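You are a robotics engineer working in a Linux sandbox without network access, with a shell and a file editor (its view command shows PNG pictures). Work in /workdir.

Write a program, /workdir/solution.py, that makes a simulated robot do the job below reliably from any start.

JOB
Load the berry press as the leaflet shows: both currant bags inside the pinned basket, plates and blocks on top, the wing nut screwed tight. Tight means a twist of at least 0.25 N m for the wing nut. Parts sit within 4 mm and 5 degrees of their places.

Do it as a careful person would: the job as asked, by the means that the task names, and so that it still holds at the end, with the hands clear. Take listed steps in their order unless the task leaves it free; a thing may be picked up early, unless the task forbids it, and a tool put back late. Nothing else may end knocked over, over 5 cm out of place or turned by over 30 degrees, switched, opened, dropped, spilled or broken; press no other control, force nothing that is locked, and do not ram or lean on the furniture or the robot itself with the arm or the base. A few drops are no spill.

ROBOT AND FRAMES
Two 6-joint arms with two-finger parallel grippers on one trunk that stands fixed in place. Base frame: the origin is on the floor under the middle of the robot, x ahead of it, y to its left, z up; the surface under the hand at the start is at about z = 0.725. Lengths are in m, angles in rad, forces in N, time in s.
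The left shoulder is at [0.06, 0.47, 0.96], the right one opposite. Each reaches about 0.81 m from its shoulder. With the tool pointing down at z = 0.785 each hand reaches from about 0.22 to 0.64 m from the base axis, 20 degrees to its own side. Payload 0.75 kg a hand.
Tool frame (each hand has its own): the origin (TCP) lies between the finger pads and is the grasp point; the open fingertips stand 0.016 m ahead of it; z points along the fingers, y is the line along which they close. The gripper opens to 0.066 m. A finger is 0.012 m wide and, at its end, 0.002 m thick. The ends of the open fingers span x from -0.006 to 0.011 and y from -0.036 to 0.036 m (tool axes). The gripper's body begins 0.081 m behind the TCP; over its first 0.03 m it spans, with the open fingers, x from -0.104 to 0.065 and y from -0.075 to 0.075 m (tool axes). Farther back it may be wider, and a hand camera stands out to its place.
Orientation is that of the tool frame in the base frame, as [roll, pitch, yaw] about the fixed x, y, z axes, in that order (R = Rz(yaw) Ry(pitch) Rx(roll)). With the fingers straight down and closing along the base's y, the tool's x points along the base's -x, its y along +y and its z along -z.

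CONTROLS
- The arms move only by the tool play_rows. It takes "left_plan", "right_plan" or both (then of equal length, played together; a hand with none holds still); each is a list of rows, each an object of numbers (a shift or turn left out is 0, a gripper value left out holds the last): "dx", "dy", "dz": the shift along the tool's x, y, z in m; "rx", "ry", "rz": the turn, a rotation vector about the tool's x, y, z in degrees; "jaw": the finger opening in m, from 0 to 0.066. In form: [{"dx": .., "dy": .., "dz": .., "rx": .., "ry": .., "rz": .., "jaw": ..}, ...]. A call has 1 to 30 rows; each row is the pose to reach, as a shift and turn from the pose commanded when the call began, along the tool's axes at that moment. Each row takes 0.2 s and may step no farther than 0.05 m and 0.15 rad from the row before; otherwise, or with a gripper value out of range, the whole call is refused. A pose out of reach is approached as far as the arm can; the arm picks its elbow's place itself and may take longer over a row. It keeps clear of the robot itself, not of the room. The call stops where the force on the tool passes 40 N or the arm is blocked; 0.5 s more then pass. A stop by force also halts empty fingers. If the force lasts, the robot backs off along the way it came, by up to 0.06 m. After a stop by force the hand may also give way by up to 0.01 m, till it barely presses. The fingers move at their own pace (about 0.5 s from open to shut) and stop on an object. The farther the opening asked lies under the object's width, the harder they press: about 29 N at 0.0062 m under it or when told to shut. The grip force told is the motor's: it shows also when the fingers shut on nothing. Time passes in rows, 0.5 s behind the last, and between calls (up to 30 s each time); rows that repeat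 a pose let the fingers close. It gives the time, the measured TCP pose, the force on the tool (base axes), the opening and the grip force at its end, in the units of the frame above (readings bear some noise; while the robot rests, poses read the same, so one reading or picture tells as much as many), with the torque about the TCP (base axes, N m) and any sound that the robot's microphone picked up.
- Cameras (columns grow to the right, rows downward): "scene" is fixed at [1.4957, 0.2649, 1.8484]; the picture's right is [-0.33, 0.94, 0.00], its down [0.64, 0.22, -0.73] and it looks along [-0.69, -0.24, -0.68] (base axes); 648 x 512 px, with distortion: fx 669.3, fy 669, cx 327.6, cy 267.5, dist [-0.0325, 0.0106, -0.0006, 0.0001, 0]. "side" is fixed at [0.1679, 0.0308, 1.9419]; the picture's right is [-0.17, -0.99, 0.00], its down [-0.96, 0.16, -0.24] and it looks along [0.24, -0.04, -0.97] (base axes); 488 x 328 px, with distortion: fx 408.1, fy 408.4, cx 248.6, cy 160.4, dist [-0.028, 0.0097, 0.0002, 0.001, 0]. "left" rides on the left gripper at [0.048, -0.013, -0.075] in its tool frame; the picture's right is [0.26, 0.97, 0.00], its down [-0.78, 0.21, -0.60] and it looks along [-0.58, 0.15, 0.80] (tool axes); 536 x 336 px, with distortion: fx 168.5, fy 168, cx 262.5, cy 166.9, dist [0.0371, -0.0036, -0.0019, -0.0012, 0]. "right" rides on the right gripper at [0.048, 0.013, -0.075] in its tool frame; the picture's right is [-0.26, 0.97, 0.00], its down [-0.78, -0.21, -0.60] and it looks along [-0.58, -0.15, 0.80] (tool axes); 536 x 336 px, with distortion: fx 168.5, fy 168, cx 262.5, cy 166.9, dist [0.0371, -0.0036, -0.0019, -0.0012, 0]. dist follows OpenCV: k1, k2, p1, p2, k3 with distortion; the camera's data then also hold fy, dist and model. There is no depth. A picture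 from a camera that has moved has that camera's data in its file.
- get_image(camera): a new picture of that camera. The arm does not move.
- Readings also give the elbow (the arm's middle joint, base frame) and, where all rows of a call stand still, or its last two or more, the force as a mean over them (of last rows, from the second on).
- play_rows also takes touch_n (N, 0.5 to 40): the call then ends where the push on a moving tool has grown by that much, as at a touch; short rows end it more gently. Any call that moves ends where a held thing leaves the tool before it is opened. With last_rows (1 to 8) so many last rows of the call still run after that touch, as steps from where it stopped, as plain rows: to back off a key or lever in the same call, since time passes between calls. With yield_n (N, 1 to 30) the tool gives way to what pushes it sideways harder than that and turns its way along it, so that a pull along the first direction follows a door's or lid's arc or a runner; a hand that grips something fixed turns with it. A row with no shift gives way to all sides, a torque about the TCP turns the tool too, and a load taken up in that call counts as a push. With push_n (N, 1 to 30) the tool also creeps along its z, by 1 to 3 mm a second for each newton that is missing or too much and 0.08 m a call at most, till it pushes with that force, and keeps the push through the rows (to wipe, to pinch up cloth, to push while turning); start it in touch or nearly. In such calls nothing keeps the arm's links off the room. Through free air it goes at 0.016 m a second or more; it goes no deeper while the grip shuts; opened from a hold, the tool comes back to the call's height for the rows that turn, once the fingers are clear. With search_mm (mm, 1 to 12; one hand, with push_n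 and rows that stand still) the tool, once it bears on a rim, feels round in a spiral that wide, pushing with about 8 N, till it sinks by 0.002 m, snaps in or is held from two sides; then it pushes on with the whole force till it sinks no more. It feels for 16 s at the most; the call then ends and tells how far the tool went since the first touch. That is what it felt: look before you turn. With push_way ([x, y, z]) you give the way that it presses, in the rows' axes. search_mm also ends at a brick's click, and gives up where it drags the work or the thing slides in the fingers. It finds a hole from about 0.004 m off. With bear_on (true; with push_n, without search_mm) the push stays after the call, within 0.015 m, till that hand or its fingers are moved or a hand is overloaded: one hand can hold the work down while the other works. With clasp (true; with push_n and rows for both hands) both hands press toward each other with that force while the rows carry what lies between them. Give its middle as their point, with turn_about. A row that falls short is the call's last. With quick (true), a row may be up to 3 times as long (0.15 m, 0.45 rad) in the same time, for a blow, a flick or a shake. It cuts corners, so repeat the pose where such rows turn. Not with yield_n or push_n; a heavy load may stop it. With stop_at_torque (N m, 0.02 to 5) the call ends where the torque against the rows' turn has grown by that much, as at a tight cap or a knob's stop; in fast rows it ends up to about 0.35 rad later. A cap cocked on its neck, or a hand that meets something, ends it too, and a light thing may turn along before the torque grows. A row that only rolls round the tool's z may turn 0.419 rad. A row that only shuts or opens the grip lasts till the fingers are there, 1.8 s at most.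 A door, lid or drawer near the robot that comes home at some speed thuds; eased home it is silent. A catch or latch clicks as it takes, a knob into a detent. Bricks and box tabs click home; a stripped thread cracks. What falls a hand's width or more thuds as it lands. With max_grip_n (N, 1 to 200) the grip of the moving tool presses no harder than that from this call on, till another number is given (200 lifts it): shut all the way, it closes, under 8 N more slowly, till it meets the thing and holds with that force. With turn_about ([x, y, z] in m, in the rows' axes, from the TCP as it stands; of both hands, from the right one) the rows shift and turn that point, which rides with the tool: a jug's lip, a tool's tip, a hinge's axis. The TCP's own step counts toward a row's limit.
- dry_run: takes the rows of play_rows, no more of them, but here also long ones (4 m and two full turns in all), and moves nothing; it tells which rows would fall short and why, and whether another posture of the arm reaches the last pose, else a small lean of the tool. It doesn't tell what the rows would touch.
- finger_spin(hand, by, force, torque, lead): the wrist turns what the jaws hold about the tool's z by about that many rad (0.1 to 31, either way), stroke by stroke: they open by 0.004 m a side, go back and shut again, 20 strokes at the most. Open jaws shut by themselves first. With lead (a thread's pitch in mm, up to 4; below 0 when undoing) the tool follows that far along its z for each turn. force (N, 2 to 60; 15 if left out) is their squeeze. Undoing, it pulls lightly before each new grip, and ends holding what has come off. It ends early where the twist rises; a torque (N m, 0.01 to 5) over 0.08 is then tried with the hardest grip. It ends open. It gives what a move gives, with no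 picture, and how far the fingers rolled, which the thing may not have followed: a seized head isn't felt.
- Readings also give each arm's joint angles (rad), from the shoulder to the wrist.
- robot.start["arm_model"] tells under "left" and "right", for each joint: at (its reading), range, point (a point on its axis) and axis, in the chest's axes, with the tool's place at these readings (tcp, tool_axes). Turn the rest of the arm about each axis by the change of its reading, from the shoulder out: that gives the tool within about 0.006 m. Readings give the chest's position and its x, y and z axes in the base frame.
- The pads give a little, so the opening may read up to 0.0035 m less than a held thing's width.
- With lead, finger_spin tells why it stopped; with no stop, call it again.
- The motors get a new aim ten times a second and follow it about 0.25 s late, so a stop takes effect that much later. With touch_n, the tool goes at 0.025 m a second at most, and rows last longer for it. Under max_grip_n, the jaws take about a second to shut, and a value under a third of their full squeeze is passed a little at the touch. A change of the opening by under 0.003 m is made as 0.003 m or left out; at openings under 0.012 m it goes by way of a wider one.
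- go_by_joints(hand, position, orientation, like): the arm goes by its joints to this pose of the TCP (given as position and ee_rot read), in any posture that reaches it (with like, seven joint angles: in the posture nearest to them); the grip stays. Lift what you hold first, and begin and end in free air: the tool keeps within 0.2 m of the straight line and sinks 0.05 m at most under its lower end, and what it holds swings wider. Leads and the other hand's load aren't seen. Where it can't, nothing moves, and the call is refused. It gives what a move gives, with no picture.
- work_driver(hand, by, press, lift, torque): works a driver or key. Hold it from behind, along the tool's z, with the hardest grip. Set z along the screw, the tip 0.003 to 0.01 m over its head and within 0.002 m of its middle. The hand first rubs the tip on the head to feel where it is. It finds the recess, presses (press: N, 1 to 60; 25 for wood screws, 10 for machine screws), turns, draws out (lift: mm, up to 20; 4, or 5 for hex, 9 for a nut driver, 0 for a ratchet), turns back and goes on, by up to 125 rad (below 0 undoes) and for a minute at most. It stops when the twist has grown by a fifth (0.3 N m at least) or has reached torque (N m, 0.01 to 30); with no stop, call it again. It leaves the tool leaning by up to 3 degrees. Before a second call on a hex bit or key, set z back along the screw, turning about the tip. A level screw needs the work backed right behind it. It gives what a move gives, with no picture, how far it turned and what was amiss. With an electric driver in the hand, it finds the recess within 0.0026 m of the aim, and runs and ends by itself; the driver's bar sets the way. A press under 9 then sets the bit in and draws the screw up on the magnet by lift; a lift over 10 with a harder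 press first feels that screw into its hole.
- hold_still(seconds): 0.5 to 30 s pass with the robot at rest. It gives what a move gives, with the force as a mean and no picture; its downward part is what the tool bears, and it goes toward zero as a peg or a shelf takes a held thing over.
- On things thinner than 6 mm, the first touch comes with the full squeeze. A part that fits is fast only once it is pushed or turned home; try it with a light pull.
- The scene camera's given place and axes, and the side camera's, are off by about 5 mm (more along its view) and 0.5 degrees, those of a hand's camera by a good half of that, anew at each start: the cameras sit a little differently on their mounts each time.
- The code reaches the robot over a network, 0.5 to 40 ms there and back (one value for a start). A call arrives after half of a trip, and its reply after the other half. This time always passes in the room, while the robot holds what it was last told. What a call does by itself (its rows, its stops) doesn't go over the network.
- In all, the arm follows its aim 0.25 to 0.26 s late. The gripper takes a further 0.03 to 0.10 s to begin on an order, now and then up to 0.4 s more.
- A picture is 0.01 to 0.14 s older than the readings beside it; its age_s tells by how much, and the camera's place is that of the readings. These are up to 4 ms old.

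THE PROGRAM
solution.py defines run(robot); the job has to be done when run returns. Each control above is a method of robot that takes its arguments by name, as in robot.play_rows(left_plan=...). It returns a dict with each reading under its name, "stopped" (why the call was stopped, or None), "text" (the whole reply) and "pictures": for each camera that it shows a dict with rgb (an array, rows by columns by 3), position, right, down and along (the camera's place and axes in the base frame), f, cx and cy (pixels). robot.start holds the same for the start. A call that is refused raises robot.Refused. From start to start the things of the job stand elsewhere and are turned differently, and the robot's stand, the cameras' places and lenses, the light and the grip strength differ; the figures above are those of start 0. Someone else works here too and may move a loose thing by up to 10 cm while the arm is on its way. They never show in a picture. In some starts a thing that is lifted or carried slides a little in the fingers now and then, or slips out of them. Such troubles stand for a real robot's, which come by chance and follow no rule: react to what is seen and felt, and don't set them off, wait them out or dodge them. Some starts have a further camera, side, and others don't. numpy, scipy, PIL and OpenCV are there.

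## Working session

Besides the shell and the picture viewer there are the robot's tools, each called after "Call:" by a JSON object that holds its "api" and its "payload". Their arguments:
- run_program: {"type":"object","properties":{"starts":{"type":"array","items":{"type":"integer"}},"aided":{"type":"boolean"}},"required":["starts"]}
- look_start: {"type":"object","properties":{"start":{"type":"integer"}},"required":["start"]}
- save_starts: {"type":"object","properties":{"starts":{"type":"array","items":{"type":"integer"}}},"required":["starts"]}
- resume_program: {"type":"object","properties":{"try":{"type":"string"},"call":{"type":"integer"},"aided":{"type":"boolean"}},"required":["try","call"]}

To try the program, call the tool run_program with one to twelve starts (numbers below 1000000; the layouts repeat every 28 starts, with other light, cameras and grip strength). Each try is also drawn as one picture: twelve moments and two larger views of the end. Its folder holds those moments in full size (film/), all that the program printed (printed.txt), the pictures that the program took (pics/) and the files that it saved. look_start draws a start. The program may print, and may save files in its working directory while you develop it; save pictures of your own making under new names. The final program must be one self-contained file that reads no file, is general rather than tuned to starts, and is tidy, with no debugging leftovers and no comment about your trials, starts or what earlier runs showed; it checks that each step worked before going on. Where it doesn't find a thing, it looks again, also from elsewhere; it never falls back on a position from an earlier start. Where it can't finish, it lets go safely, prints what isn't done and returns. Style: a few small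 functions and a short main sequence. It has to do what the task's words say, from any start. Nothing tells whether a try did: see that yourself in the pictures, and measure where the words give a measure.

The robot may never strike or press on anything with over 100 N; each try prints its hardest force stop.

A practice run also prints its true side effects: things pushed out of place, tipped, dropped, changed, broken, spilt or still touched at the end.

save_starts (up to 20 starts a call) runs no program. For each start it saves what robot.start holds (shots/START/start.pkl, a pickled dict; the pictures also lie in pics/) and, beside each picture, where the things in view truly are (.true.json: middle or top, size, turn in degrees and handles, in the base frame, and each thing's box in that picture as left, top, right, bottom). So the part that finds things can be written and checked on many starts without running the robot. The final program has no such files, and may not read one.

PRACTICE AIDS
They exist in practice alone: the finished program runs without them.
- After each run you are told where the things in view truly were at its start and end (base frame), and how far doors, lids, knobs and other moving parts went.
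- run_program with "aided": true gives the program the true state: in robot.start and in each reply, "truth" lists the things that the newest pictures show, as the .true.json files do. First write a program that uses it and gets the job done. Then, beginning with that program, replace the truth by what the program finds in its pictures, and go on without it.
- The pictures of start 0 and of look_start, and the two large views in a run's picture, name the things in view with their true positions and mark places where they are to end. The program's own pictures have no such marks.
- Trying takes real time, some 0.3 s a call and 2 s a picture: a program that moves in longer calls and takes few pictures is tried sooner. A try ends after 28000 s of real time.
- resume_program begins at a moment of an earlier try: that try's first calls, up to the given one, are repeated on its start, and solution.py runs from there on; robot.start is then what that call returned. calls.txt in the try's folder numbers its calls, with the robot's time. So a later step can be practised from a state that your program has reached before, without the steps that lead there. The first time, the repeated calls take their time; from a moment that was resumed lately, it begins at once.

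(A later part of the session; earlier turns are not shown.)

```bash
cd /workdir; wc -l src/*; cat src/a_geom.py src/b_shapes.py src/c_vision.py
```

```text
   86 src/a_geom.py
  124 src/b_shapes.py
  297 src/c_vision.py
  344 src/d_world.py
  183 src/e_arm.py
  108 src/f_plan.py
  193 src/g_grasp.py
  206 src/h_move.py
  234 src/i_job.py
   14 src/k_run.py
   19 src/t_ctl.py
   10 src/t_survey.py
   17 src/y_truth.py
   91 src/z_dbg.py
 1926 total
"""Loads the berry press: bags, basket halves, pins, plates, blocks, wing nut.

The hand cameras fit edge models of the parts, which also corrects the arms' readings.
Each part is then carried to its place under visual control, and checked there.
"""
from collections import namedtuple
from contextlib import suppress
from copy import copy
from functools import partial
from itertools import groupby, product
from operator import attrgetter

import cv2
import numpy as np
from numpy.linalg import inv, norm
from scipy.interpolate import interp1d
from scipy.linalg import block_diag
from scipy.spatial import cKDTree
from scipy.spatial.distance import cdist
from scipy.spatial.transform import Rotation

TABLE = 0.725
MM = 0.001
DEG = np.pi / 180
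DOWN = np.diag([-1.0, 1.0, -1.0, 1.0])
OPEN, EMPTY = 0.066, 0.002  # Openings of the fingers.
PAD = np.array([3.4, 0, 11]) * MM  # Where the fingers take hold, in the tool frame.


class Trouble(Exception):
    """A step did not work out, and may be tried again."""


class Failure(Exception):
    """The job cannot be finished."""


# ---------------------------------------------------------------- poses

def pose(position=(0, 0, 0), rotation=None):
    T = np.eye(4)
    T[:3, 3] = position
    if rotation is not None:
        T[:3, :3] = rotation
    return T


def rot(vector):
    return cv2.Rodrigues(np.array(vector, float))[0]


def shift(x=0.0, y=0.0, z=0.0):
    return pose((x, y, z))


def turn(x=0.0, y=0.0, z=0.0):
    return pose(rotation=rot((x, y, z)))


def flat(x, y, yaw, z=TABLE):
    return shift(x, y, z) @ turn(z=yaw)


def heading(T):
    return np.arctan2(T[1, 0], T[0, 0])


def apply(T, points):
    return points @ np.swapaxes(T[..., :3, :3], -1, -2) + T[..., None, :3, 3]


def nudge(T, step):
    """Shifts poses by step[:3] and turns them about their origin by step[3:], in base axes."""
    T = T.copy()
    T[..., :3, :3] = rot(step[3:]) @ T[..., :3, :3]
    T[..., :3, 3] += step[:3]
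    return T


def gap(A, B):
    """The nudge that takes B to A."""
    return np.r_[A[:3, 3] - B[:3, 3], Rotation.from_matrix(A[:3, :3] @ B[:3, :3].T).as_rotvec()]


def spread(length, angle):
    return np.r_[np.broadcast_to(length, 3) * MM, np.broadcast_to(angle, 3) * DEG]


# ---------------------------------------------------------------- shapes (mm, as lists of quads)

# Colours of faces that look up, with the table as 1.
COLOURS = dict(table=(1, 1, 1), red=(1.25, .52, .5), steel=(1.4, 1.35, 1.35), wood=(1.5, 1.17, .8),
               dark=(.9, .66, .55), oak=(1.27, .94, .65), brass=(1.5, 1.12, .55), black=(.5, .48, .49),
               green=(.72, 1.15, .8), bag=(1.4, .98, 1.12), paper=(1.65, 1.6, 1.55), finger=(.4, .38, .36),
               hole=(.1, .1, .1))
MATERIALS = list(COLOURS)


def loft(rings, closed=True):
    rings = np.array(rings, float)
    ahead = np.roll(rings, -1, 1)
    quads = np.stack([rings[:-1], ahead[:-1], ahead[1:], rings[1:]], 2)
    return (quads if closed else quads[:, :-1]).reshape(-1, 4, 3)


def lathe(profile, count=16, arc=None):
    a = np.linspace(*arc, count) if arc else np.linspace(0, 2 * np.pi, count, endpoint=False)
    return loft([np.c_[r * np.cos(a), r * np.sin(a), z + 0 * a] for r, z in profile], not arc)


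def tube(inner, outer, bottom, top, *rest):
    return lathe([(inner, bottom), (outer, bottom), (outer, top), (inner, top), (inner, bottom)], *rest)


def segment(radius, chord, levels):
    """A D-shaped prism; levels are (scale, height) pairs."""
    edge = np.arcsin(chord / radius)
    a = np.linspace(edge, np.pi - edge, 25)
    outline = radius * np.c_[np.cos(a), np.sin(a)]
    middle = outline.mean(0)
    levels = [(0, levels[0][1]), *levels, (0, levels[-1][1])]
    return loft([np.c_[middle + (outline - middle) * scale, z + 0 * a] for scale, z in levels])


def box(x0, x1, y0, y1, z0, z1):
    low, high = [np.array([(x0, y0, z), (x1, y0, z), (x1, y1, z), (x0, y1, z)]) for z in (z0, z1)]
    return np.concatenate([loft([low, high]), [low[::-1], high]])


def around(quads, degrees):
    return np.concatenate([quads @ rot((0, 0, a * DEG)).T for a in degrees])


class Mesh:
    """Coloured quads, with their edges and a cloud of surface points."""

    def __init__(self, **parts):
        self.quads = np.concatenate([q for quads in parts.values() for q in quads]) * MM
        self.material = np.concatenate([[MATERIALS.index(m)] * len(q) for m in parts for q in parts[m]])
        q = self.quads
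        normal = np.cross(q[:, 2] - q[:, 0], q[:, 3] - q[:, 1])
        self.normal = normal / (norm(normal, axis=1)[:, None] + 1e-15)
        corners, edges = np.round(q * 1e5 + .01).astype(int), {}
        for face in np.flatnonzero(norm(normal, axis=1) > 1e-12):
            for k in range(4):
                a, b = sorted([tuple(corners[face, k]), tuple(corners[face, (k + 1) % 4])])
                if a != b:
                    edges.setdefault((self.material[face], a, b), [face, k, face])[2] = face
        face, k, other = np.array(list(edges.values())).T
        fold = np.where(face == other, 0, (self.normal[face] * self.normal[other]).sum(1))
        keep = fold < .9999
        self.faces, self.crease = np.c_[face, other][keep], fold[keep] < .8
        self.tails, self.heads = q[face, k][keep], q[face, (k + 1) % 4][keep]
        self.cloud, self.skin = self.cover(q), self.cover(q, 2 * MM)
        self.foot = self.cloud[self.cloud[:, 2] < 4 * MM]
        self.crown = self.cloud[self.cloud[:, 2] > q[..., 2].max() - 4 * MM]
        main = self.cover(q[self.material == self.material[0]])
        self.middle, self.bulk = main.mean(0), norm(main.std(0))
        self.radius = norm(self.cloud - self.middle, axis=1).max()

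    @staticmethod
    def cover(quads, spacing=4 * MM):
        points = []
        for a, b, c, d in quads:
            s = np.linspace(0, 1, 2 + int(max(norm(b - a), norm(c - d)) / spacing))[:, None, None]
            t = np.linspace(0, 1, 2 + int(max(norm(d - a), norm(c - b)) / spacing))[:, None]
            points.append(((a + (b - a) * s) * (1 - t) + (d + (c - d) * s) * t).reshape(-1, 3))
        points = np.concatenate(points)
        return points[np.unique(np.round(points / spacing), axis=0, return_index=True)[1]]


def basket_half(colour, eye):
    boards = [around(box(57, 63.2, -5.55, 5.55, 0, 100), np.linspace(13.9, 166.1, 11)),
              box(48.2, 64.9, 2, 6.2, 0, 99.9), box(-64.9, -48.2, 2, 6.2, 0, 99.9)]
    bands = [tube(63.7, 65.3, z, z + 13, 25, (.03, np.pi - .03)) for z in (12, eye)]
    eyes = around(tube(3.8, 8.5, eye + .3, eye + 12) + [77, 0, 0], (0, 180))
    return Mesh(wood=boards, **{colour: bands + [eyes]})


# Sections of a finger along the tool's z: z, x from, x to, thickness.
FINGER = np.array([(-68, -8, 24, 18.5), (-57.3, -18, 35.5, 18.5), (-53.2, -19.2, 32.4, 18.5),
                   (-39, -15.6, 20.5, 22.2), (-15, -9.6, 15.7, 12.1), (16, -1.7, 8.7, 1.2)])


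def finger(side):
    rings = [[(a, .24 + (16 - z) * .043, z), (b, .24 + (16 - z) * .043, z), (b, .24 + t, z), (a, .24 + t, z)]
             for z, a, b, t in [*FINGER, (16, 3, 3, 0)]]
    return Mesh(finger=[(loft(rings) * [1, side, 1])[:, ::side]])


FINGERS = {side: finger(side) for side in (1, -1)}
SHAPES = dict(
    press=Mesh(red=[lathe([(0, 28.3), (98.2, 28.3), (99.6, 47.8), (96.3, 47.8), (94, 33.6), (0, 33.6)], 60),
                    around(box(67.5, 75, -6.9, 6.9, 33.6, 42.7), range(30, 360, 60)),
                    box(-44.3, 44.3, -6.7, 6.7, 33.6, 41.6), box(-66.9, 66.9, -1.2, 1.2, 33.6, 40.1),
                    tube(0, 5.7, 97, 119) @ rot((np.pi / 2, 0, 0)).T + [0, 0, 33]],
               steel=[tube(0, 5.7, 33.6, 175)]),
    black=basket_half("black", 72),
    green=basket_half("green", 86),
    bag=Mesh(bag=[segment(54, 9, [(.92, 0), (.99, 7.7), (.968, 57.7), (.953, 65.9), (.948, 67.9)])]),
    plate=Mesh(wood=[segment(55.2, 7.3, [(1, 0), (1, 11.3)]), box(-37.8, 37.8, 22, 35.7, 11.3, 27.6),
                     *[box(a, b, 22, 35.7, 27.6, 33.4) for a, b in ((-37.8, -33.1), (-8.8, 8.8), (33.1, 37.8))]]),
    holder=Mesh(oak=[box(-45, 45, -25, 25, 0, 34)]),
    block=Mesh(dark=[box(-11, 11, -40, 40, 0, 23.8)]),
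    nut=Mesh(black=[lathe([(0, 0), (27.1, 0), (27.1, 6.2), (16.8, 11), (14.8, 37.5), (13.4, 39.3), (6.2, 39.3)], 32),
                    around(box(13.4, 44.5, -4.1, 4.1, 21.3, 35.6), (0, 180))],
             hole=[lathe([(6.2, 39.3), (6.2, 5), (0, 5)])]),
    pin=Mesh(brass=[lathe([(0, 40.3), (7.8, 40.3), (7.8, 60.2), (5.9, 62), (0, 62)])],
             steel=[lathe([(0, 0), (1, 0), (3, 8.9), (3, 40.3)], 12)]),
    leaflet=Mesh(paper=[box(-2, 2, -210, 210, 0, 325) @ rot((0, 35 * DEG, 0)).T]))


# ---------------------------------------------------------------- pictures

def tint(rgb):
    """Brightness and two colour axes, on which shade counts for little."""
    return np.log(np.asarray(rgb, "f4") + .08) @ np.float32([[.2, .9, .5], [.2, -.9, .5], [.2, 0, -1]])


def painted(colour, up):
    return tint(colour * (.62 + .38 * np.clip(up, -.4, 1))[..., None])


def pick(image, uv):
    """Interpolated pixel values at an array of picture positions."""
    where = uv.reshape(len(uv), -1, 2).astype("f4")
    return cv2.remap(image, where, None, cv2.INTER_LINEAR, borderMode=cv2.BORDER_REPLICATE).reshape(*uv.shape[:-1], -1)


def lookup(image, uv):
    """The pixel values nearest to a list of picture positions."""
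    u, v = np.rint(uv).clip(0, np.array(image.shape[::-1]) - 1).astype(int).T
    return image[v, u]


def table_grid(cell, height=0.0):
    x, y = np.meshgrid(np.arange(.17, .88, cell), np.arange(-.66, .66, cell), indexing="ij")
    return np.stack([x, y, 0 * x + TABLE + height], -1)


def table_grey(samples, earlier):
    """The table's colour among some pixels, given what it was in the camera's earlier pictures."""
    grey = np.median(earlier or [(150, 150, 150)], 0)
    for _ in range(2):
        off = tint(samples / grey) - tint((1, 1, 1))
        alike = samples[(norm(off[:, 1:], axis=1) < .06 + .25 / (1 + len(earlier))) & (off[:, 0] > -.4)]
        grey = np.median(alike, 0) if len(alike) > 60 else grey
    return grey.astype("f4")


class View:
    """An undistorted picture, scaled to the table's grey. T is the camera's pose."""

    def __init__(self, picture, greys):
        self.K = np.array([[picture["f"], 0, picture["cx"]], [0, picture["fy"], picture["cy"]], [0, 0, 1]])
        axes = np.c_[picture["right"], picture["down"], picture["along"]]
        self.T = pose(picture["position"], Rotation.from_matrix(axes).as_matrix())
        rgb, inside = [cv2.undistort(image, self.K, np.array(picture["dist"]))
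                       for image in (picture["rgb"], np.full(picture["rgb"].shape[:2], 255, "u1"))]
        self.valid = cv2.erode((inside > 254).astype("u1"), np.ones((5, 5)), borderValue=0) > 0
        uv = self.project(table_grid(.01)[8:42, 15:-15].reshape(-1, 3))
        uv = uv[((uv > 15) & (uv < [rgb.shape[1] - 15, .45 * rgb.shape[0]])).all(1)].astype(int)
        self.grey = table_grey(rgb[uv[:, 1], uv[:, 0]], greys)
        self.rgb = cv2.GaussianBlur(rgb / self.grey, (0, 0), .7)
        self.tint = tint(self.rgb)
        self.soft = cv2.GaussianBlur(self.tint, (0, 0), 2)

    def pixels(self, points):
        """Picture positions of points in the camera's frame."""
        return points[..., :2] / np.maximum(points[..., 2:], 1e-4) * self.K[[0, 1], [0, 1]] + self.K[:2, 2]

    def project(self, points):
        return self.pixels(apply(inv(self.T), points))

    def raster(self, quads):
        """For each pixel the nearest quad's number (from 1) and its inverse depth."""
        height, width = self.valid.shape
        uv = self.pixels(quads)
        normal = np.cross(quads[:, 2] - quads[:, 0], quads[:, 3] - quads[:, 1])
        offset = (normal * quads[:, 0]).sum(1)

        def spans(start, end, limit):
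            start, end = np.ceil([start, end]).clip(0, limit).astype(int)
            count = np.maximum(end - start, 0)
            return count, np.arange(count.sum()) - np.repeat(np.cumsum(count) - count - start, count)

        facing = (offset < 0) & (quads[..., 2].min(1) > .004)
        count, y = spans(uv[..., 1].min(1), uv[..., 1].max(1) * facing, height)
        face = np.repeat(np.arange(len(quads)), count)
        a, b = uv[face], np.roll(uv[face], -1, 1)
        t = (y[:, None] - a[..., 1]) / (b[..., 1] - a[..., 1] + 1e-9)
        cut, hit = a[..., 0] + t * (b[..., 0] - a[..., 0]), (t >= 0) & (t <= 1)
        count, x = spans(np.where(hit, cut, 1e9).min(1), np.where(hit, cut, -1).max(1), width)
        plane = normal[face] / offset[face, None] @ inv(self.K)
        near = np.repeat(plane[:, 0], count) * x + np.repeat(plane[:, 1] * y + plane[:, 2], count)
        buffer = np.zeros(height * width, np.int64)
        np.maximum.at(buffer, np.repeat(y * width, count) + x,
                      (near * 1e6).astype(np.int64) << 16 | np.repeat(face + 1, count))
        buffer = buffer.reshape(height, width)
        return buffer & 0xffff, (buffer >> 16).astype("f4") * 1e-6

    def relief(self):
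        """Where the picture has edges, whatever their colour and contrast."""
        slope = norm([cv2.Sobel(self.tint, -1, *way) for way in ((1, 0), (0, 1))], axis=(0, 3))
        slope = (slope / (slope + .3)).astype("f4")
        return slope - cv2.GaussianBlur(slope, (0, 0), 2.5)

    def window(self, centre, radius):
        """The part of the view round a point of the room."""
        part = copy(self)
        size = int(radius * self.K[0, 0] * 1.5 / max(apply(inv(self.T), centre[None])[0, 2], .03)) + 12
        u, v = self.project(centre[None])[0].clip(0, self.valid.shape[::-1]).astype(int)
        left, top = max(u - size, 0), max(v - size, 0)
        for layer in ("valid", "rgb", "tint", "soft"):
            setattr(part, layer, getattr(self, layer)[top:v + size, left:u + size].copy())
        part.valid[[0, -1]] = part.valid[:, [0, -1]] = False
        part.K = self.K - [[0, 0, left], [0, 0, top], [0, 0, 0]]
        return part


class Render:
    """What a view should show of bodies, given as (mesh, pose) pairs."""

    def __init__(self, view, bodies):
        self.view, self.bodies = view, bodies
        self.face, self.near = view.raster(np.concatenate([apply(inv(view.T) @ T, m.quads) for m, T in bodies]))
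        self.material = material = np.concatenate([[0]] + [m.material for m, _ in bodies])
        up = np.concatenate([[1]] + [m.normal @ T[2, :3] for m, T in bodies])
        self.colour = painted(np.array(list(COLOURS.values()))[material], up)
        self.body = np.repeat(np.arange(-1, len(bodies)), [1] + [len(m.quads) for m, _ in bodies])
        fingers = (material == MATERIALS.index("finger"))[self.face].astype("u1")
        self.free = view.valid & (cv2.dilate(fingers, np.ones((9, 9))) == 0)
        self.far = cv2.erode(self.near, np.ones((3, 3)))

    def edges(self, index, spacing=4):
        """Points on a body's visible edges, with their normals and the expected step in tint."""
        view, (mesh, T) = self.view, self.bodies[index]
        M = inv(view.T) @ T
        front = (((inv(M)[:3, 3] - mesh.quads[:, 0]) * mesh.normal).sum(1) > 0)[mesh.faces]
        a, b = apply(M, mesh.tails), apply(M, mesh.heads)
        shown = np.flatnonzero(((front[:, 0] != front[:, 1]) | mesh.crease & front[:, 0])
                               & (a[:, 2] > .01) & (b[:, 2] > .01))
        run = view.pixels(b[shown]) - view.pixels(a[shown])
        length = norm(run, axis=1).clip(1e-6, 600)
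        ends = np.r_[0, np.cumsum(length)]
        along = np.arange(spacing / 2, ends[-1], spacing)
        k = np.searchsorted(ends, along) - 1
        t, edge = ((along - ends[k]) / length[k])[:, None], shown[k]
        points = mesh.tails[edge] + t * (mesh.heads - mesh.tails)[edge]
        local = apply(M, points)
        uv, normal = view.pixels(local), run[k][:, ::-1] * [1, -1] / norm(run[k], axis=1)[:, None].clip(1e-6)
        step = self.colour[lookup(self.face, uv + 1.3 * normal)] - self.colour[lookup(self.face, uv - 1.3 * normal)]
        free = view.valid if mesh in FINGERS.values() else self.free
        ok = lookup(free, uv) & (lookup(self.far, uv) * (local[:, 2] - .0015) < 1) & (norm(step, axis=1) > .08)
        return Edges(view, points[ok], uv[ok], normal[ok], step[ok])

    def shown(self, index):
        """The share of a body that lies in the picture and is not hidden by others."""
        mesh, T = self.bodies[index]
        uv = self.view.project(apply(T, mesh.cloud[::3]))
        return (lookup(self.free, uv) & np.isin(self.body[lookup(self.face, uv)], (-1, index))).mean()

    def likeness(self, index):
        """How well the picture's colours agree with a body's, from 0 to 1."""
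        mask = (self.body[self.face] == index) & self.free
        miss = self.view.tint[mask] - self.colour[self.face[mask]]
        return np.exp(-(miss ** 2).sum(1) / .12).sum() / (mask.sum() + 1)

    def green(self, index):
        """Whether the picture is green where a body should be."""
        mask = ((self.body == index) & (self.material == MATERIALS.index("green")))[self.face] & self.free
        return (self.view.tint[mask][:, 1] < -.13).sum() > .15 * mask.sum()

    def gain(self, index):
        """How many pixels a body explains better than the bare table does."""
        mask = (self.body[self.face] == index) & self.free
        body, table = [np.exp(-((self.view.tint[mask] - colour) ** 2).sum(1) / .06).sum()
                       for colour in (self.colour[self.face[mask]], self.colour[0])]
        return body - table

    def search(self, indices, scatter, pivot, tries=400):
        """The nudge of these bodies about a pivot that best lays their outlines on the picture's."""
        view, edges = self.view, [self.edges(k) for k in indices]
        if sum(len(e.uv) for e in edges) < LEAST_EDGES:
            return np.zeros(6)
        points = np.concatenate([apply(self.bodies[k][1], e.points) for k, e in zip(indices, edges)])
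        uv, across = np.concatenate([e.uv for e in edges]), 3 * np.concatenate([e.normal for e in edges])
        drawn = cv2.GaussianBlur(self.colour[self.face], (0, 0), 2)
        step = pick(drawn, uv + across) - pick(drawn, uv - across)
        weight = (step ** 2).sum(1) + 1e-6
        random = np.random.default_rng(0)
        k = random.choice(len(points), min(tries // 3, 200), p=weight / weight.sum())
        points, across, step, weight = points[k] - pivot, across[k], step[k], weight[k]
        best, free = np.zeros((1, 6)), self.free.astype("f4")
        for scale in (1, .4, .2, .1):
            z = np.r_[best, best[random.integers(len(best), size=tries)] + scale * random.normal(size=(tries, 6))]
            turns = Rotation.from_rotvec(z[:, 3:] * scatter[3:]).as_matrix()
            uv = view.project(points @ turns.transpose(0, 2, 1) + (z[:, :3] * scatter[:3] + pivot)[:, None])
            seen, found = pick(free, uv)[..., 0], pick(view.soft, uv + across) - pick(view.soft, uv - across)
            match = (2 * (found * step).sum(2) / ((found ** 2).sum(2) + weight)).clip(0) ** 2
            score = (match * seen + .15 * (1 - seen)).mean(1) - .002 * (z ** 2).sum(1)
            best = z[np.argsort(-score)[:int(2 + 25 * scale)]]
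        return best[0] * scatter


class Edges:
    """Model edge points, and the edges of the picture that lie across them."""

    def __init__(self, view, points, uv, normal, step):
        self.view, self.points, self.uv, self.normal, self.step = view, points, uv, normal, step

    def scan(self, reach):
        offsets = np.arange(-reach - 2, reach + 3.)
        line = self.uv[:, None] + offsets[:, None] * self.normal[:, None]
        aside = 1.3 * self.normal[:, None, ::-1] * [1, -1]

        def slope(image):
            profile = (pick(image, line) + pick(image, line + aside) + pick(image, line - aside)) / 3
            return profile[:, 2:] - profile[:, :-2]

        size, g = norm(self.step, axis=1)[:, None], slope(self.view.tint)
        r = ((g * self.step[:, None]).sum(2) / size).clip(0) ** 2 / (norm(g, axis=2) + 1e-3)
        peak = r[:, 1:-1]
        self.strength = ((peak >= r[:, :-2]) & (peak > r[:, 2:])) * peak ** 2 / (peak ** 2 + (.3 * size) ** 2 + .0009)
        g = slope(self.view.rgb)
        a, b, c = [(part * g[:, 1:-1]).sum(2) for part in (g[:, :-2], g[:, 1:-1], g[:, 2:])]
        self.offsets = offsets[2:-2] + (.5 * (c - a) / (2 * b - a - c).clip(1e-6)).clip(-1, 1)
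        return self

    def pull(self, T, blur):
        """For the body at T: normal equations for nudging it onto the picture's edges, and the share that fits."""
        view, world = self.view, apply(T, self.points)
        local = apply(inv(view.T), world)
        now = ((view.pixels(local) - self.uv) * self.normal).sum(1)
        weights = self.strength * np.exp(-.5 * ((self.offsets - now[:, None]) / blur) ** 2)
        total = weights.sum(1)
        miss, trust = (weights * self.offsets).sum(1) / (total + 1e-9) - now, total / (total + .15)
        g = self.normal * view.K[[0, 1], [0, 1]] / local[:, 2:]
        g = np.c_[g, -(g * local[:, :2]).sum(1) / local[:, 2]] @ view.T[:3, :3].T
        J = np.c_[g, np.cross(world - T[:3, 3], g)]
        # Errors along one outline are alike, so many points tell little more than some dozens.
        weighted = J.T * trust / (blur ** 2 * (3 + trust.sum() / 25))
        return weighted @ J, weighted @ miss, trust.mean()


# Rounds of edge fitting: how many pixels to scan, and the blurs to use in turn.
ROUNDS = ((8, (4, 4, 3, 2, 2)), (5, (2, 2, 1.5, 1.5)), (3, (1.2, 1.2, 1, 1)))
LEAST_EDGES = 12


def lever(point, pivot):
    """Turns a nudge about a pivot into the same nudge about another point."""
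    A = np.eye(6)
    A[:3, 3:] = np.cross(point - pivot, np.eye(3))
    return A


def fit(view, mesh, start, scatter, others):
    """Fits one body among others to the view. Gives its pose and how good the fit is."""
    T, prior, share = start, np.diag(1 / scatter ** 2), 0
    for reach, blurs in ROUNDS:
        render = Render(view, [(mesh, T)] + others)
        edges = render.edges(0, 3)
        if len(edges.uv) < LEAST_EDGES:
            return T, 0
        edges.scan(reach)
        for blur in blurs:
            H, b, share = edges.pull(T, blur)
            T = nudge(T, np.linalg.solve(H + prior, b - prior @ gap(T, start)))
    return T, share * render.likeness(0) ** .5


def tip_scores(view, poses):
    """For poses of a pin: how well the picture shows a grey shaft that ends in a point just there."""
    def at(points):
        return pick(view.tint, view.project(apply(poses, MM * (np.array(points) + [slide, 0, 0]))))

    scores = []
    for slide in np.linspace(-1.5, 1.5, 5):
        shaft = np.median(at([(x, 0, z) for z in (12, 15, 18, 21) for x in (-1.5, 0, 1.5)]), 1)
        inside, beyond, beside = [np.exp(-((at(points) - shaft[:, None]) ** 2).sum(2) / .03).mean(1) for points in (
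            [(x * z / 6, 0, z) for z in (2.5, 4, 6, 8, 11) for x in (-1, 0, 1)],
            [(x, 0, z) for z in (-1.5, -3, -5) for x in (-1, 0, 1)],
            [(x * (2.5 + .28 * z), 0, z) for z in (0, 2, 4, 6) for x in (-1, 1)])]
        scores.append((inside - (beyond + beside) / 2) * np.exp(-((shaft - tint((.75, .68, .65))) ** 2).sum(1) / .16))
    return np.max(scores, 0)


def finger_bodies(tool, width):
    return [(mesh, tool @ shift(y=side * width / 2)) for side, mesh in FINGERS.items()]


def camera_mount(view, read, width):
    """The camera's pose in the tool frame, from the fingers' outlines."""
    view.T = given = inv(read) @ view.T
    bodies, prior = finger_bodies(np.eye(4), width), np.diag(1 / spread(2.5, .25) ** 2)
    for reach, blurs in ((14, (7, 7, 5, 5, 3.5, 3.5)), *ROUNDS):
        render = Render(view, bodies)
        edges = [render.edges(k).scan(reach) for k in (0, 1)]
        for blur in blurs:
            H, b = prior, -prior @ gap(view.T, given)
            for edge, (_, T) in zip(edges, bodies):
                A = -lever(T[:3, 3], view.T[:3, 3])
                part = edge.pull(T, blur)
                H, b = H + A.T @ part[0] @ A, b + A.T @ part[1]
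            view.T = nudge(view.T, np.linalg.solve(H, b))
    return view.T
```

```bash
cd /workdir; cat src/d_world.py src/e_arm.py
```

```text
# ---------------------------------------------------------------- where things are

COUNTS = dict(press=1, leaflet=1, black=1, green=1, bag=2, holder=1, plate=2, block=2, nut=1, pin=2)
WOBBLE = spread(1.5, .4)
ON_TABLE = spread((20, 20, .3), (.2, .2, 15))
GOOD_FIT = dict(press=.42, leaflet=.35, black=.4, green=.4, bag=.45, holder=.5, plate=.45, block=.5, nut=.45, pin=.4)
# Changes of pose that leave a thing looking much the same.
STAVES = [turn(z=k * 15.2 * DEG) for k in range(-2, 3)]
LOOKALIKES = dict(press=[turn(z=k * 12 * DEG) for k in range(-2, 3)], black=STAVES, green=STAVES,
                  pin=[np.eye(4), shift(z=.102) @ turn(x=np.pi)])


def resting(kind):
    """How a thing rests on the table, with its middle over the origin."""
    mesh = SHAPES[kind]
    T = turn(x=90 * DEG * (kind == "pin")) @ pose(-mesh.middle)
    return shift(z=-min(apply(T, mesh.cloud)[:, 2].min(), T[2, 3])) @ T


LAST_SEEN = 2  # The weight of a hint at where a thing got lost.
Hint = namedtuple("Hint", "weight kind spot")
Find = namedtuple("Find", "score gain kind T whole")


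class Thing:
    def __init__(self, kind, slot):
        self.kind, self.mesh, self.slot = kind, SHAPES[kind], slot
        self.T = None
        self.fit, self.clear, self.corrections, self.mishaps = None, False, 0, []
        self.loose = kind != "leaflet"

    @property
    def middle(self):
        return apply(self.T, self.mesh.middle[None])[0]

    def slop(self, view):
        """The covariance of what flaws of the model and of the picture do to one fit."""
        way = self.middle - view.T[:3, 3]
        L = lever(self.T[:3, 3], self.middle)
        shifts = (way @ way) * (np.outer(way, way) * (.002 / self.mesh.bulk) ** 2 + np.eye(3) * .001 ** 2)
        doubt = block_diag(shifts, np.eye(3) * (.4 * DEG + norm(way) * .002 / self.mesh.bulk) ** 2)
        return L @ doubt @ L.T * dict(bag=6, leaflet=400).get(self.kind, 1)


class World:
    """The poses of all things and the errors of the arms' readings, in one Kalman filter."""

    def __init__(self, robot, arms):
        self.robot, self.arms = robot, arms
        kinds = [kind for kind, count in COUNTS.items() for _ in range(count)]
        self.things = [Thing(kind, slice(24 + 6 * k, 30 + 6 * k)) for k, kind in enumerate(kinds)]
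        self.P = np.eye(24 + 6 * len(kinds))
        self.hints, self.placed, self.extent, self.tight = [], {}, None, False
        for k, arm in enumerate(arms):
            arm.slot, arm.seen = slice(12 * k, 12 * k + 12), arm.read
            # The joints' offsets nearly cancel at the tool, in the middle of its workspace.
            S = arm.sway(shift(.5, .2 * arm.side, TABLE + .1) @ DOWN)[:3, :6] / (3 * MM)
            self.P[arm.slot, arm.slot] = block_diag(inv(np.eye(6) / (3 * DEG) ** 2 + S.T @ S), np.diag(WOBBLE ** 2))

    def known(self, *kinds):
        return [t for t in self.things if t.T is not None and (not kinds or t.kind in kinds)]

    @property
    def press(self):
        if self.things[0].T is None:
            raise Trouble("the press is not where it was")
        return self.things[0]

    def missing(self):
        return [t for t in self.things if t.T is None]

    def loosen(self, node, T, scatter, frame=None):
        """Adds doubt about a pose: scatter holds in the axes and about the origin of frame."""
        frame = pose(T[:3, 3]) if frame is None else frame
        L = lever(T[:3, 3], frame[:3, 3]) @ np.kron(np.eye(2), frame[:3, :3]) * scatter
        self.P[node.slot, node.slot] += L @ L.T

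    def put(self, thing, T, scatter, frame=None):
        thing.T = T
        self.P[thing.slot] = self.P[:, thing.slot] = 0
        self.loosen(thing, T, scatter, frame)

    def unseat(self, thing):
        thing.loose, self.placed = True, {key: t for key, t in self.placed.items() if t is not thing}

    def lose(self, thing, spot):
        thing.T = None
        self.unseat(thing)
        self.hints.append(Hint(LAST_SEEN, thing.kind, spot))

    def doubt(self, arm):
        """The covariance of the tool's pose."""
        S = arm.sway(arm.read)
        return S @ self.P[arm.slot, arm.slot] @ S.T

    def bodies(self, arm, things):
        return [(t.mesh, t.T) for t in things] + finger_bodies(arm.true, arm.width)

    def predict(self, arm):
        """Takes the arm's way since its last picture into account."""
        way = gap(arm.read, arm.seen)
        far = min(norm(way[:3]) / .25 + norm(way[3:]) / 1.5, 1.5)
        kept, wobble, A = .96 * np.exp(-far), slice(arm.slot.start + 6, arm.slot.stop), np.eye(len(self.P))
        arm.errors[6:] *= kept
        A[wobble] *= kept
        if arm.load:
            A[arm.load.slot, arm.load.slot] = np.kron(np.eye(2), rot(way[3:]))
        self.P = A @ self.P @ A.T
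        self.P[wobble, wobble] += np.diag(WOBBLE ** 2) * (1 - kept ** 2)
        if arm.load:
            arm.load.T = arm.true @ arm.in_hand
        for thing in self.known():
            self.loosen(thing, thing.T, spread((.3, .3, .03), (.03, .03, .3)))
        arm.seen = arm.read
        return far

    def correct(self, arm, view, things, step):
        arm.errors += step[arm.slot]
        view.T = arm.true @ arm.mount
        if arm.load:
            arm.load.T = arm.true @ arm.in_hand
        for thing in things:
            thing.T = nudge(thing.T, step[thing.slot])
        if arm.load:
            arm.in_hand = inv(arm.true) @ arm.load.T

    def update(self, arm, view, coarse=False, slid=False):
        """Lays the known things' edges on the picture, and notes how well each one fits."""
        things, prior = self.known(), inv(self.P)
        view.T = arm.true @ arm.mount
        total, S = np.zeros(len(prior)), arm.sway(arm.read)
        if coarse:
            render, doubt = Render(view, self.bodies(arm, things)), self.doubt(arm)
            fixed = [k for k, t in enumerate(things) if t is not arm.load]
            step = render.search(fixed, np.sqrt(np.diag(doubt)) + spread(1.5, .2), arm.true[:3, 3], 700)
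            total[arm.slot] = -self.P[arm.slot, arm.slot] @ S.T @ np.linalg.solve(doubt, step)
            if slid:
                step = render.search([things.index(arm.load)], spread(2.5, 4), arm.true[:3, 3])
                total[arm.load.slot] = lever(arm.load.T[:3, 3], arm.true[:3, 3]) @ step
            self.correct(arm, view, things, total)
        for reach, blurs in ROUNDS:
            render = Render(view, self.bodies(arm, things))
            edges = {t: render.edges(k) for k, t in enumerate(things)}
            edges = {t: e.scan(reach) for t, e in edges.items() if len(e.uv) >= LEAST_EDGES}
            for blur in blurs:
                H, b, shares = prior.copy(), -prior @ total, {}
                for thing, edge in edges.items():
                    A = np.zeros((6, len(b)))
                    A[:, thing.slot] = np.eye(6)
                    if thing is not arm.load:
                        A[:, arm.slot] = -lever(thing.T[:3, 3], arm.read[:3, 3]) @ S
                    part, pull, shares[thing] = edge.pull(thing.T, blur)
                    K = A.T @ inv(np.eye(6) + part @ thing.slop(view)) * (slid or thing is not arm.load)
                    H += K @ part @ A
                    b += K @ pull
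                step = np.linalg.solve(H, b)
                total += step
                self.correct(arm, view, things, step)
        self.P = inv(H)
        for k, thing in enumerate(things):
            thing.fit = shares[thing] * render.likeness(k) ** .5 if thing in shares else None
            thing.clear = thing in shares and render.shown(k) > .7 and near(view, thing.middle)

    def look(self, arm, anew=()):
        """Takes a picture, brings everything up to date with it, and looks anew for what does not fit."""
        view, far, load = arm.picture(), self.predict(arm), arm.load
        small = load is not None and load.kind == "pin"
        slid = load is not None and (arm.imprint is None or shifted(view, *arm.imprint, slack=small))
        if slid:
            self.loosen(load, load.T, spread((1.5, .6, 1.5), (1.2, 3.5, 1.5)) / (1 + small), arm.true @ pose(PAD))
        self.update(arm, view, far > .25 or slid, slid)
        if slid and not small:
            self.refit(arm, view, load, arm.true @ pose(PAD), (0, 1, 0), spread(3, 3))
            arm.in_hand = inv(arm.true) @ load.T
        if slid:
            render = Render(view, self.bodies(arm, [load]))
            mask = render.material[render.face] == MATERIALS.index("brass") if small else render.body[render.face] == 0
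            arm.imprint = view.relief(), cv2.dilate(mask.astype("f4"), np.ones((5, 5))) * render.free
        doubtful = {t: (t.T, t.middle) for t in self.known()
                    if t.loose and t is not arm.load and (t in anew or t.clear and t.fit < .85 * GOOD_FIT[t.kind])}
        for thing in doubtful:
            thing.T = None
        self.discover(arm, view, [(thing.kind, [T]) for thing, (T, _) in doubtful.items()])
        for thing, (T, spot) in doubtful.items():
            if thing.T is None and (thing.fit or 0) > .7 * GOOD_FIT[thing.kind] and not self.taken(spot):
                thing.T = T
            elif thing.T is None:
                self.lose(thing, spot)
        return view

    def refit(self, arm, view, thing, frame, axis, scatter):
        """Searches round a thing that may have turned far about an axis of a frame. Takes a clearly better fit."""
        others, pivot = self.bodies(arm, [t for t in self.known() if t is not thing]), frame[:3, 3]
        first, best = thing.T, max(1.3 * (thing.fit or 0), .5 * GOOD_FIT[thing.kind])
        for angle in np.arange(-28, 29, 7) * DEG:
            T = frame @ turn(*angle * np.array(axis)) @ inv(frame) @ first
            step = Render(view, [(thing.mesh, T)] + others).search([0], scatter, pivot, 300)
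            T, score = fit(view, thing.mesh, nudge(T, lever(T[:3, 3], pivot) @ step), spread(2, 2.5), others)
            score *= np.exp(-.35 * norm(gap(T, first)[3:]))
            if score > best:
                thing.T, thing.fit, best = T, score, score

    def taken(self, spot):
        """Whether a known thing is at this spot or covers it."""
        ways = [apply(t.T, t.mesh.cloud) - spot for t in self.known() if t.kind != "leaflet"]
        return (any(norm((spot - t.middle)[:2]) < .02 for t in self.known())
                or any(((norm(way[:, :2], axis=1) < .003) & (way[:, 2] > .01)).sum() for way in ways))

    def identify(self, arm, view, kind, guesses):
        """The best fit of a thing of this kind, starting from some guesses of its pose."""
        mesh, others = SHAPES[kind], self.bodies(arm, self.known())
        lean = np.sqrt(np.diag(self.doubt(arm))[3:5].max()) / DEG

        def attempt(start):
            part = view.window(apply(start, mesh.middle[None])[0], mesh.radius)
            scatter = np.maximum(settled(kind, start)[1] / 2, spread((0, 0, 1 + 2 * lean), (lean, lean, 12)))
            T, score = fit(part, mesh, start, scatter, others)
            render = Render(part, [(mesh, T)] + others)
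            whole = render.shown(0) > (.15 if kind == "leaflet" else .7)
            if whole and kind in ("black", "green"):
                score *= Render(part, [(SHAPES["green"], T)] + others).green(0) == (kind == "green")
            return Find(score, render.gain(0), kind, T, whole)

        best = max(map(attempt, guesses), key=attrgetter("score"), default=Find(0, 0, kind, None, False))
        if best.score > .15 and kind in LOOKALIKES:
            best = max((attempt(best.T @ change) for change in LOOKALIKES[kind]), key=attrgetter("score"))
        return best

    def unexplained(self, arm, view):
        """The tint, against the table's, of what no known thing covers; and what the fingers leave free."""
        render = Render(view, self.bodies(arm, self.known()))
        mask = render.free & (cv2.dilate((render.face > 0).astype("u1"), np.ones((3, 3))) == 0)
        return (view.tint - tint((1, 1, 1))) * mask[..., None], render.free

    def spout_heading(self, arm, view):
        """The press's heading by its spout, a narrow red streak outside the rim. None if the view hides it."""
        render = Render(view, self.bodies(arm, [t for t in self.known() if t is not self.press]))
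        r, a = np.meshgrid(np.array([108, 111, 114]) * MM, np.arange(0, 360, 2) * DEG)
        uv = view.project(self.press.T[:3, 3] + np.stack([r * np.sin(a), -r * np.cos(a), 0 * a + 36 * MM], -1))
        red = pick(view.tint[..., 1] * (render.free & (render.face == 0)), uv).mean((1, 2))
        peak = red - np.maximum(np.roll(red, 4), np.roll(red, -4)).clip(0)
        return a[peak.argmax(), 0] if peak.max() > .25 else None

    def candidates(self, arm, view, kind):
        """Groups of poses at which the view may show a thing of this kind that is not known yet."""
        if kind == "leaflet":
            bodies = self.bodies(arm, self.known())
            behind = [flat(p.T[0, 3] + .2, p.T[1, 3], 0) for p in self.known("press")]
            return [[nudge(T, Render(view, [(SHAPES[kind], T)] + bodies).search(
                [0], spread((40, 60, 0), (0, 0, 7)), T[:3, 3], 1000))] for T in behind if near(view, T[:3, 3])]
        contrast, free = self.unexplained(arm, view)
        return ([matches(view, contrast, kind, spot) for spot in spots(view, contrast, free, kind)]
                + [propped(view, t.T) for t in self.known("holder") if kind == "pin" and near(view, t.middle)])

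    def discover(self, arm, view, leads=()):
        """Searches a view for things whose place is not known. What explains most of a spot gets it."""
        kinds = [kind for kind in COUNTS if any(t.kind == kind for t in self.missing())]
        leads = [*leads] + [(kind, guesses) for kind in kinds for guesses in self.candidates(arm, view, kind)]
        finds = [self.identify(arm, view, *lead) for lead in leads]
        claimed, count = [], len(self.known())
        for find in sorted(finds, key=lambda find: -find.gain * find.score):
            wanted = [t for t in self.missing() if t.kind == find.kind]
            if find.score < .6 * GOOD_FIT[find.kind] or not wanted:
                continue
            spot = apply(find.T, SHAPES[find.kind].middle[None])[0]
            if self.taken(spot) or any(norm(spot - other) < .03 for other in claimed):
                continue
            claimed.append(spot)
            if find.whole and find.score > GOOD_FIT[find.kind]:
                self.put(wanted[0], *settled(find.kind, find.T))
            else:
                self.hints.append(Hint(find.score / GOOD_FIT[find.kind], find.kind, spot))
        if len(self.known()) > count:
            self.update(arm, view)


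def shifted(view, relief, mask, slack):
    """Whether the edges of an earlier picture fit better away from where they were, by more than slack pixels."""
    now = np.pad(view.relief(), 12)
    match = cv2.matchTemplate(now, relief * mask, cv2.TM_CCORR) / np.sqrt(cv2.matchTemplate(now ** 2, mask, cv2.TM_CCORR) + .01)
    return match[12 - slack:13 + slack, 12 - slack:13 + slack].max() < .88 * match.max()


def near(view, point):
    """Whether the view looks down on a point steeply enough to tell what lies there."""
    way = point - view.T[:3, 3]
    return norm(way[:2]) < -way[2]


def spots(view, contrast, free, kind):
    """Places, with table round them, whose colour suggests a thing of this kind."""
    mesh, cell = SHAPES[kind], .005
    grid = table_grid(cell, apply(resting(kind), mesh.middle[None])[0, 2])
    colour, plain = np.array(COLOURS[MATERIALS[mesh.material[0]]]), (contrast ** 2).sum(2)
    miss = [((contrast + tint((1, 1, 1)) - painted(colour, np.array(up))) ** 2).sum(2) for up in (0, 1)]
    alike = (np.minimum(*miss) < np.minimum(plain, .1)).astype("f4")
    blur = .45 * mesh.bulk / cell
    blobs = cv2.GaussianBlur(pick(alike, view.project(grid))[..., 0], (0, 0), blur)
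    peaks = (blobs == cv2.dilate(blobs, np.ones((2 * int(2 * blur) + 1,) * 2))) & (blobs > .15)
    a, found = np.arange(0, 360, 15) * DEG, []
    for spot in grid[peaks][np.argsort(-blobs[peaks])]:
        ring = view.project(spot + min(mesh.radius + .01, .12) * np.c_[np.cos(a), np.sin(a), 0 * a])
        shown = lookup(free, ring)
        if near(view, spot) and shown.mean() > .4 and (lookup(plain, ring)[shown] < .1).mean() > (.5 * (kind != "press")):
            found.append(spot)
    return found[:4]


def matches(view, contrast, kind, spot):
    """The three poses of a thing near a spot whose colours best explain the picture."""
    mesh, rest, found = SHAPES[kind], resting(kind), []
    part = view.window(spot, mesh.radius)
    left, top = (view.K - part.K)[:2, 2].round().astype(int)
    seen = contrast[top:, left:][:part.valid.shape[0], :part.valid.shape[1]]
    slack = int(min(seen.shape[:2]) * .2) + 1
    seen = cv2.copyMakeBorder(seen, *[slack] * 4, cv2.BORDER_CONSTANT, value=0)
    for yaw in np.arange(0, dict(press=15, block=180, holder=180, nut=180).get(kind, 360), 15) * DEG:
        T = flat(*spot[:2], yaw) @ rest
        middle = apply(T, mesh.middle[None])[0]
        render = Render(part, [(mesh, T)])
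        drawn = (render.colour - render.colour[0])[render.face]
        _, best, _, where = cv2.minMaxLoc(2 * cv2.matchTemplate(seen, drawn, cv2.TM_CCORR) - (drawn ** 2).sum())
        ray = part.T[:3, :3] @ inv(part.K) @ np.r_[part.project(middle[None])[0] + where - slack, 1]
        found.append((best, pose(part.T[:3, 3] + ray * (middle[2] - part.T[2, 3]) / ray[2] - middle) @ T))
    return [T for best, T in sorted(found, key=lambda match: -match[0])[:3] if best > 0]


def propped(view, holder):
    """Poses of a pin that leans on the holder's edge and has its head where the picture is yellowest."""
    poses = np.array([holder @ turn(z=side * 90 * DEG) @ shift(along * MM, out * MM) @ turn(x=25 * DEG)
                      for side, (out, width) in enumerate(((47, 45), (67, 25)) * 2) for along in range(-width, width + 1, 4)])
    yellow = pick(view.tint, view.project(apply(poses, SHAPES["pin"].middle[None])))[:, 0] @ [0, -1, 1]
    return [poses[k] for k in np.argsort(-yellow)[:3] if yellow[k] > .3]


def settled(kind, T):
    """The pose of rest on the table that is nearest to T, and the doubt about it. A propped pin stays as it is."""
    if kind == "pin" and T[2, 2] > .5:
        return T, spread((20, 20, 2), 15)
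    rest, middle = resting(kind), apply(T, SHAPES[kind].middle[None])[0]
    R = T[:3, :3] @ rest[:3, :3].T
    return flat(*middle[:2], np.arctan2(R[1, 0] - R[0, 1], R[0, 0] + R[1, 1])) @ rest, ON_TABLE


# ---------------------------------------------------------------- arms

def eased(rows):
    """Shares of a way that takes about that many rows at full pace, and begins and ends gently."""
    t = np.linspace(0, 1, int(1.5 * rows) + 3)[1:]
    return np.sin(t * np.pi / 2) ** 2


def straight(start, end, pace=0.03):
    step = gap(end, start)
    return [nudge(start, step * t) for t in eased(max(norm(step[:3]) / pace, norm(step[3:]) / 0.1))]


def wiggle(T, reach):
    """Poses that spiral out from T, sideways and in heading, and back again."""
    t = np.linspace(0, 1, 28)[1:]
    size, a = reach * np.minimum(1, 4 * np.minimum(t, 1 - t)), 6 * np.pi * t
    return [nudge(T, step) for step in np.c_[np.cos(a), np.sin(a), 0 * a, 0 * a, 0 * a, .6 * np.sin(a * 2 / 3)]
            * size[:, None] * spread(1, 1)] if reach else []


class Arm:
    """One arm: kinematics, and moves that make up for the friction in its joints."""

    LOWEST = np.array([-2.0, -0.3, 0.33, -2.2, 0.25, -2.95])
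    HIGHEST = np.array([2.0, 2.2, 2.5, 2.2, 2.1, 2.95])
    LAG = np.array([[-.13, .25, -.8, -.2, -.2, -.2], [.13, 2.65, .05, .2, .2, .2]]) * DEG
    LAG_RANGE = np.array([.15, .6, .6, .2, .3, .2]) * DEG

    def __init__(self, robot, name):
        model = robot.start["arm_model"][name]
        shoulder, elbow, wrist = np.array(model["point"])[[1, 3, 5]]
        self.robot, self.name = robot, name
        self.side = np.sign(shoulder[1])
        self.shoulder = shoulder + robot.start["chest position"]
        self.upper, self.fore, self.hand = norm([elbow - shoulder, wrist - elbow, model["tcp"] - wrist], axis=1)
        self.lag = self.LAG.copy()
        self.jaw = OPEN
        self.errors = np.zeros(12)  # Offsets of the six joints, and a nudge of the tool for all else.
        self.greys, self.mounts, self.mount = [], [], None
        self.load = self.source = self.in_hand = self.imprint = None
        self.note(robot.start)
        self.sent = self.read

    @property
    def true(self):
        """Where the tool really is, as far as the pictures tell."""
        return self.reached(self.joints(self.read))

    def picture(self):
        """Takes a picture. The first few also serve to find out how the camera sits on the hand."""
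        view = View(self.robot.get_image(camera=self.name)["pictures"][self.name], self.greys)
        self.greys.append(view.grey)
        if len(self.mounts) < 7:
            self.mounts.append(camera_mount(copy(view), self.read, self.width))
            self.mount = nudge(self.mounts[0], np.median([gap(m, self.mounts[0]) for m in self.mounts], 0))
        return view

    def joints(self, T):
        """Azimuth, lift, elbow bend, forearm roll, wrist pitch and spin for tool poses."""
        a, b = self.upper, self.fore
        wrist = T[..., :3, 3] - self.hand * T[..., :3, 2] - self.shoulder
        far = norm(wrist, axis=-1)
        azimuth = np.arctan2(wrist[..., 1], wrist[..., 0])
        bend = np.arccos(((far ** 2 - a * a - b * b) / (2 * a * b)).clip(-1, 1))
        lift = np.arcsin(wrist[..., 2] / far) + np.arctan2(b * np.sin(bend), a + b * np.cos(bend))
        forearm = Rotation.from_euler("ZY", np.stack([azimuth, bend - lift], -1)).inv().as_matrix()
        G = forearm @ T[..., :3, :3] @ rot((0, -np.pi / 2, 0))
        return np.stack([azimuth, lift, bend, np.arctan2(G[..., 1, 0], -G[..., 2, 0]),
                         np.arccos(G[..., 0, 0].clip(-1, 1)), np.arctan2(G[..., 0, 1], G[..., 0, 2])], -1)

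    def tool(self, q):
        azimuth = rot((0, 0, q[0]))
        forearm = azimuth @ rot((0, q[2] - q[1], 0))
        R = forearm @ Rotation.from_euler("XYX", q[3:]).as_matrix() @ rot((0, np.pi / 2, 0))
        elbow = self.shoulder + self.upper * azimuth @ [np.cos(q[1]), 0, np.sin(q[1])]
        return pose(elbow + self.fore * forearm[:, 0] + self.hand * R[:, 2], R)

    def reached(self, readings):
        return nudge(self.tool(readings + self.errors[:6]), self.errors[6:])

    def readings(self, T):
        """What the joints read with the tool at these true poses, or as near to them as it reaches."""
        q = self.joints(self.within_reach(nudge(T, -self.errors[6:]))) - self.errors[:6]
        q[..., 4] = np.minimum(q[..., 4], self.HIGHEST[4] + .03)
        return q

    def sway(self, T):
        """How each of the errors nudges the tool at a pose."""
        q = self.joints(T)
        return np.c_[np.transpose([gap(self.tool(q + 1e-5 * e), self.tool(q)) / 1e-5 for e in np.eye(6)]), np.eye(6)]

    def within_reach(self, T):
        """Draws poses in toward the shoulder where the elbow would be nearly straight."""
        wrist = T[..., :3, 3] - self.hand * T[..., :3, 2] - self.shoulder
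        longest = (self.upper + self.fore) * np.cos(self.LOWEST[2] / 2)
        share = np.sqrt(longest ** 2 - wrist[..., 2:] ** 2) / norm(wrist[..., :2], axis=-1, keepdims=True)
        T = T.copy()
        T[..., :2, 3] -= wrist[..., :2] * (1 - share).clip(0)
        return T

    def forearm(self, T):
        """Points along the underside of the forearm for tool poses."""
        azimuth, lift, bend = np.moveaxis(self.joints(T)[..., None, :3], -1, 0)
        way = np.stack([np.cos(bend - lift) * np.cos(azimuth), np.cos(bend - lift) * np.sin(azimuth), np.sin(lift - bend)], -1)
        return apply(T, np.array([[0, 0, -self.hand]])) - way * np.linspace(.04, .2, 7)[:, None] - [0, 0, .04]

    def margin(self, T):
        """How far (rad) the joints stay from their limits with the tool at these true poses."""
        q = self.joints(T) - self.errors[:6]
        return np.minimum(q - self.LOWEST, self.HIGHEST - q).min(-1)

    def note(self, reply):
        rotation = Rotation.from_euler("xyz", reply[self.name + "_ee_rot"]).as_matrix()
        self.read = pose(reply[self.name + "_position"], rotation)
        self.width = reply[self.name + "_width"]
        self.reply = reply

    def jump(self, T):
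        """Goes to a pose by the joints, which also makes the commanded pose known."""
        angles = Rotation.from_matrix(T[:3, :3]).as_euler("xyz")
        self.sent = T
        self.note(self.robot.go_by_joints(hand=self.name, position=T[:3, 3].tolist(), orientation=angles.tolist()))

    def give_up(self, reason):
        self.jump(self.read)
        raise Trouble(f"the {self.name} arm was stopped: {reason}")

    def play(self, aims, **guard):
        """Commands these poses one after the other, in rows short enough for the robot."""
        poses = [self.sent]
        for aim in aims:
            last, step = poses[-1], gap(aim, poses[-1])
            count = int(max(norm(step[:3]) / 0.048, norm(step[3:]) / 0.145)) + 1
            poses += [nudge(last, step * (k + 1) / count) for k in range(count)]
        for first in range(1, len(poses), 30):
            steps = [gap(inv(self.sent) @ T, np.eye(4)) / spread(1000, 1) for T in poses[first:first + 30]]
            rows = [dict(zip(("dx", "dy", "dz", "rx", "ry", "rz"), step.tolist()), jaw=self.jaw) for step in steps]
            self.note(self.robot.play_rows(**{self.name + "_plan": rows}, **guard))
            self.sent = poses[first + len(rows) - 1]
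            if self.reply["stopped"] or norm(gap(self.sent, self.read)[:3]) > .08:
                self.give_up(self.reply["stopped"] or "it fell short")
            if self.load and self.width < EMPTY:
                self.give_up("the fingers are empty")

    def follow(self, path, free=True, **guard):
        """Leads the tool through poses. Each joint is commanded ahead by its lag for the way that it moves.

        The shoulder's lag grows with the reach. In free air, what is left of the error corrects the lags.
        """
        at, aim, way, aims = self.joints(self.read), self.joints(self.sent), np.full(6, -1), []
        for q, T in zip(self.readings(np.array(path)), path):
            moves, lag = np.abs(q - at) > 0.05 * DEG, self.lag.copy()
            lag[:, 1] *= .4 + 1.2 * norm((T[:3, 3] - self.shoulder)[:2])
            way = np.where(moves, q > at, way)
            aim = np.where(moves, q + lag[way, range(6)], aim)
            at = np.where(moves, q, at)
            aims.append(self.tool(aim))
        self.play(aims + aims[-1:], **guard)
        if free and norm(gap(self.tool(at), self.read)[:2]) > .02:
            self.give_up("it strayed")
        if free:
            moved = np.flatnonzero(way >= 0)
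            self.lag[way[moved], moved] += 0.3 * (at - self.joints(self.read))[moved]
            self.lag = self.lag.clip(self.LAG - self.LAG_RANGE, self.LAG + self.LAG_RANGE)

    def line(self, goal, pace=0.02, free=True):
        self.follow(straight(self.true, goal, pace), free)

    def grip(self, opening):
        """Moves the fingers, once the hand no longer bears down on anything."""
        for _ in range(8):
            if self.reply[self.name + "_wrist_force"][2] > 11:
                self.play([shift(z=MM) @ self.sent])
        for _ in range(3):
            with suppress(Trouble):
                self.jaw = min(opening, OPEN)
                return self.play([self.sent] * 3)
            self.jaw = min(max(self.width, 0), OPEN)  # The fingertips may have caught on the table.
            self.line(shift(z=1.5 * MM) @ self.true, free=False)
        raise Trouble("the fingers cannot move")
```

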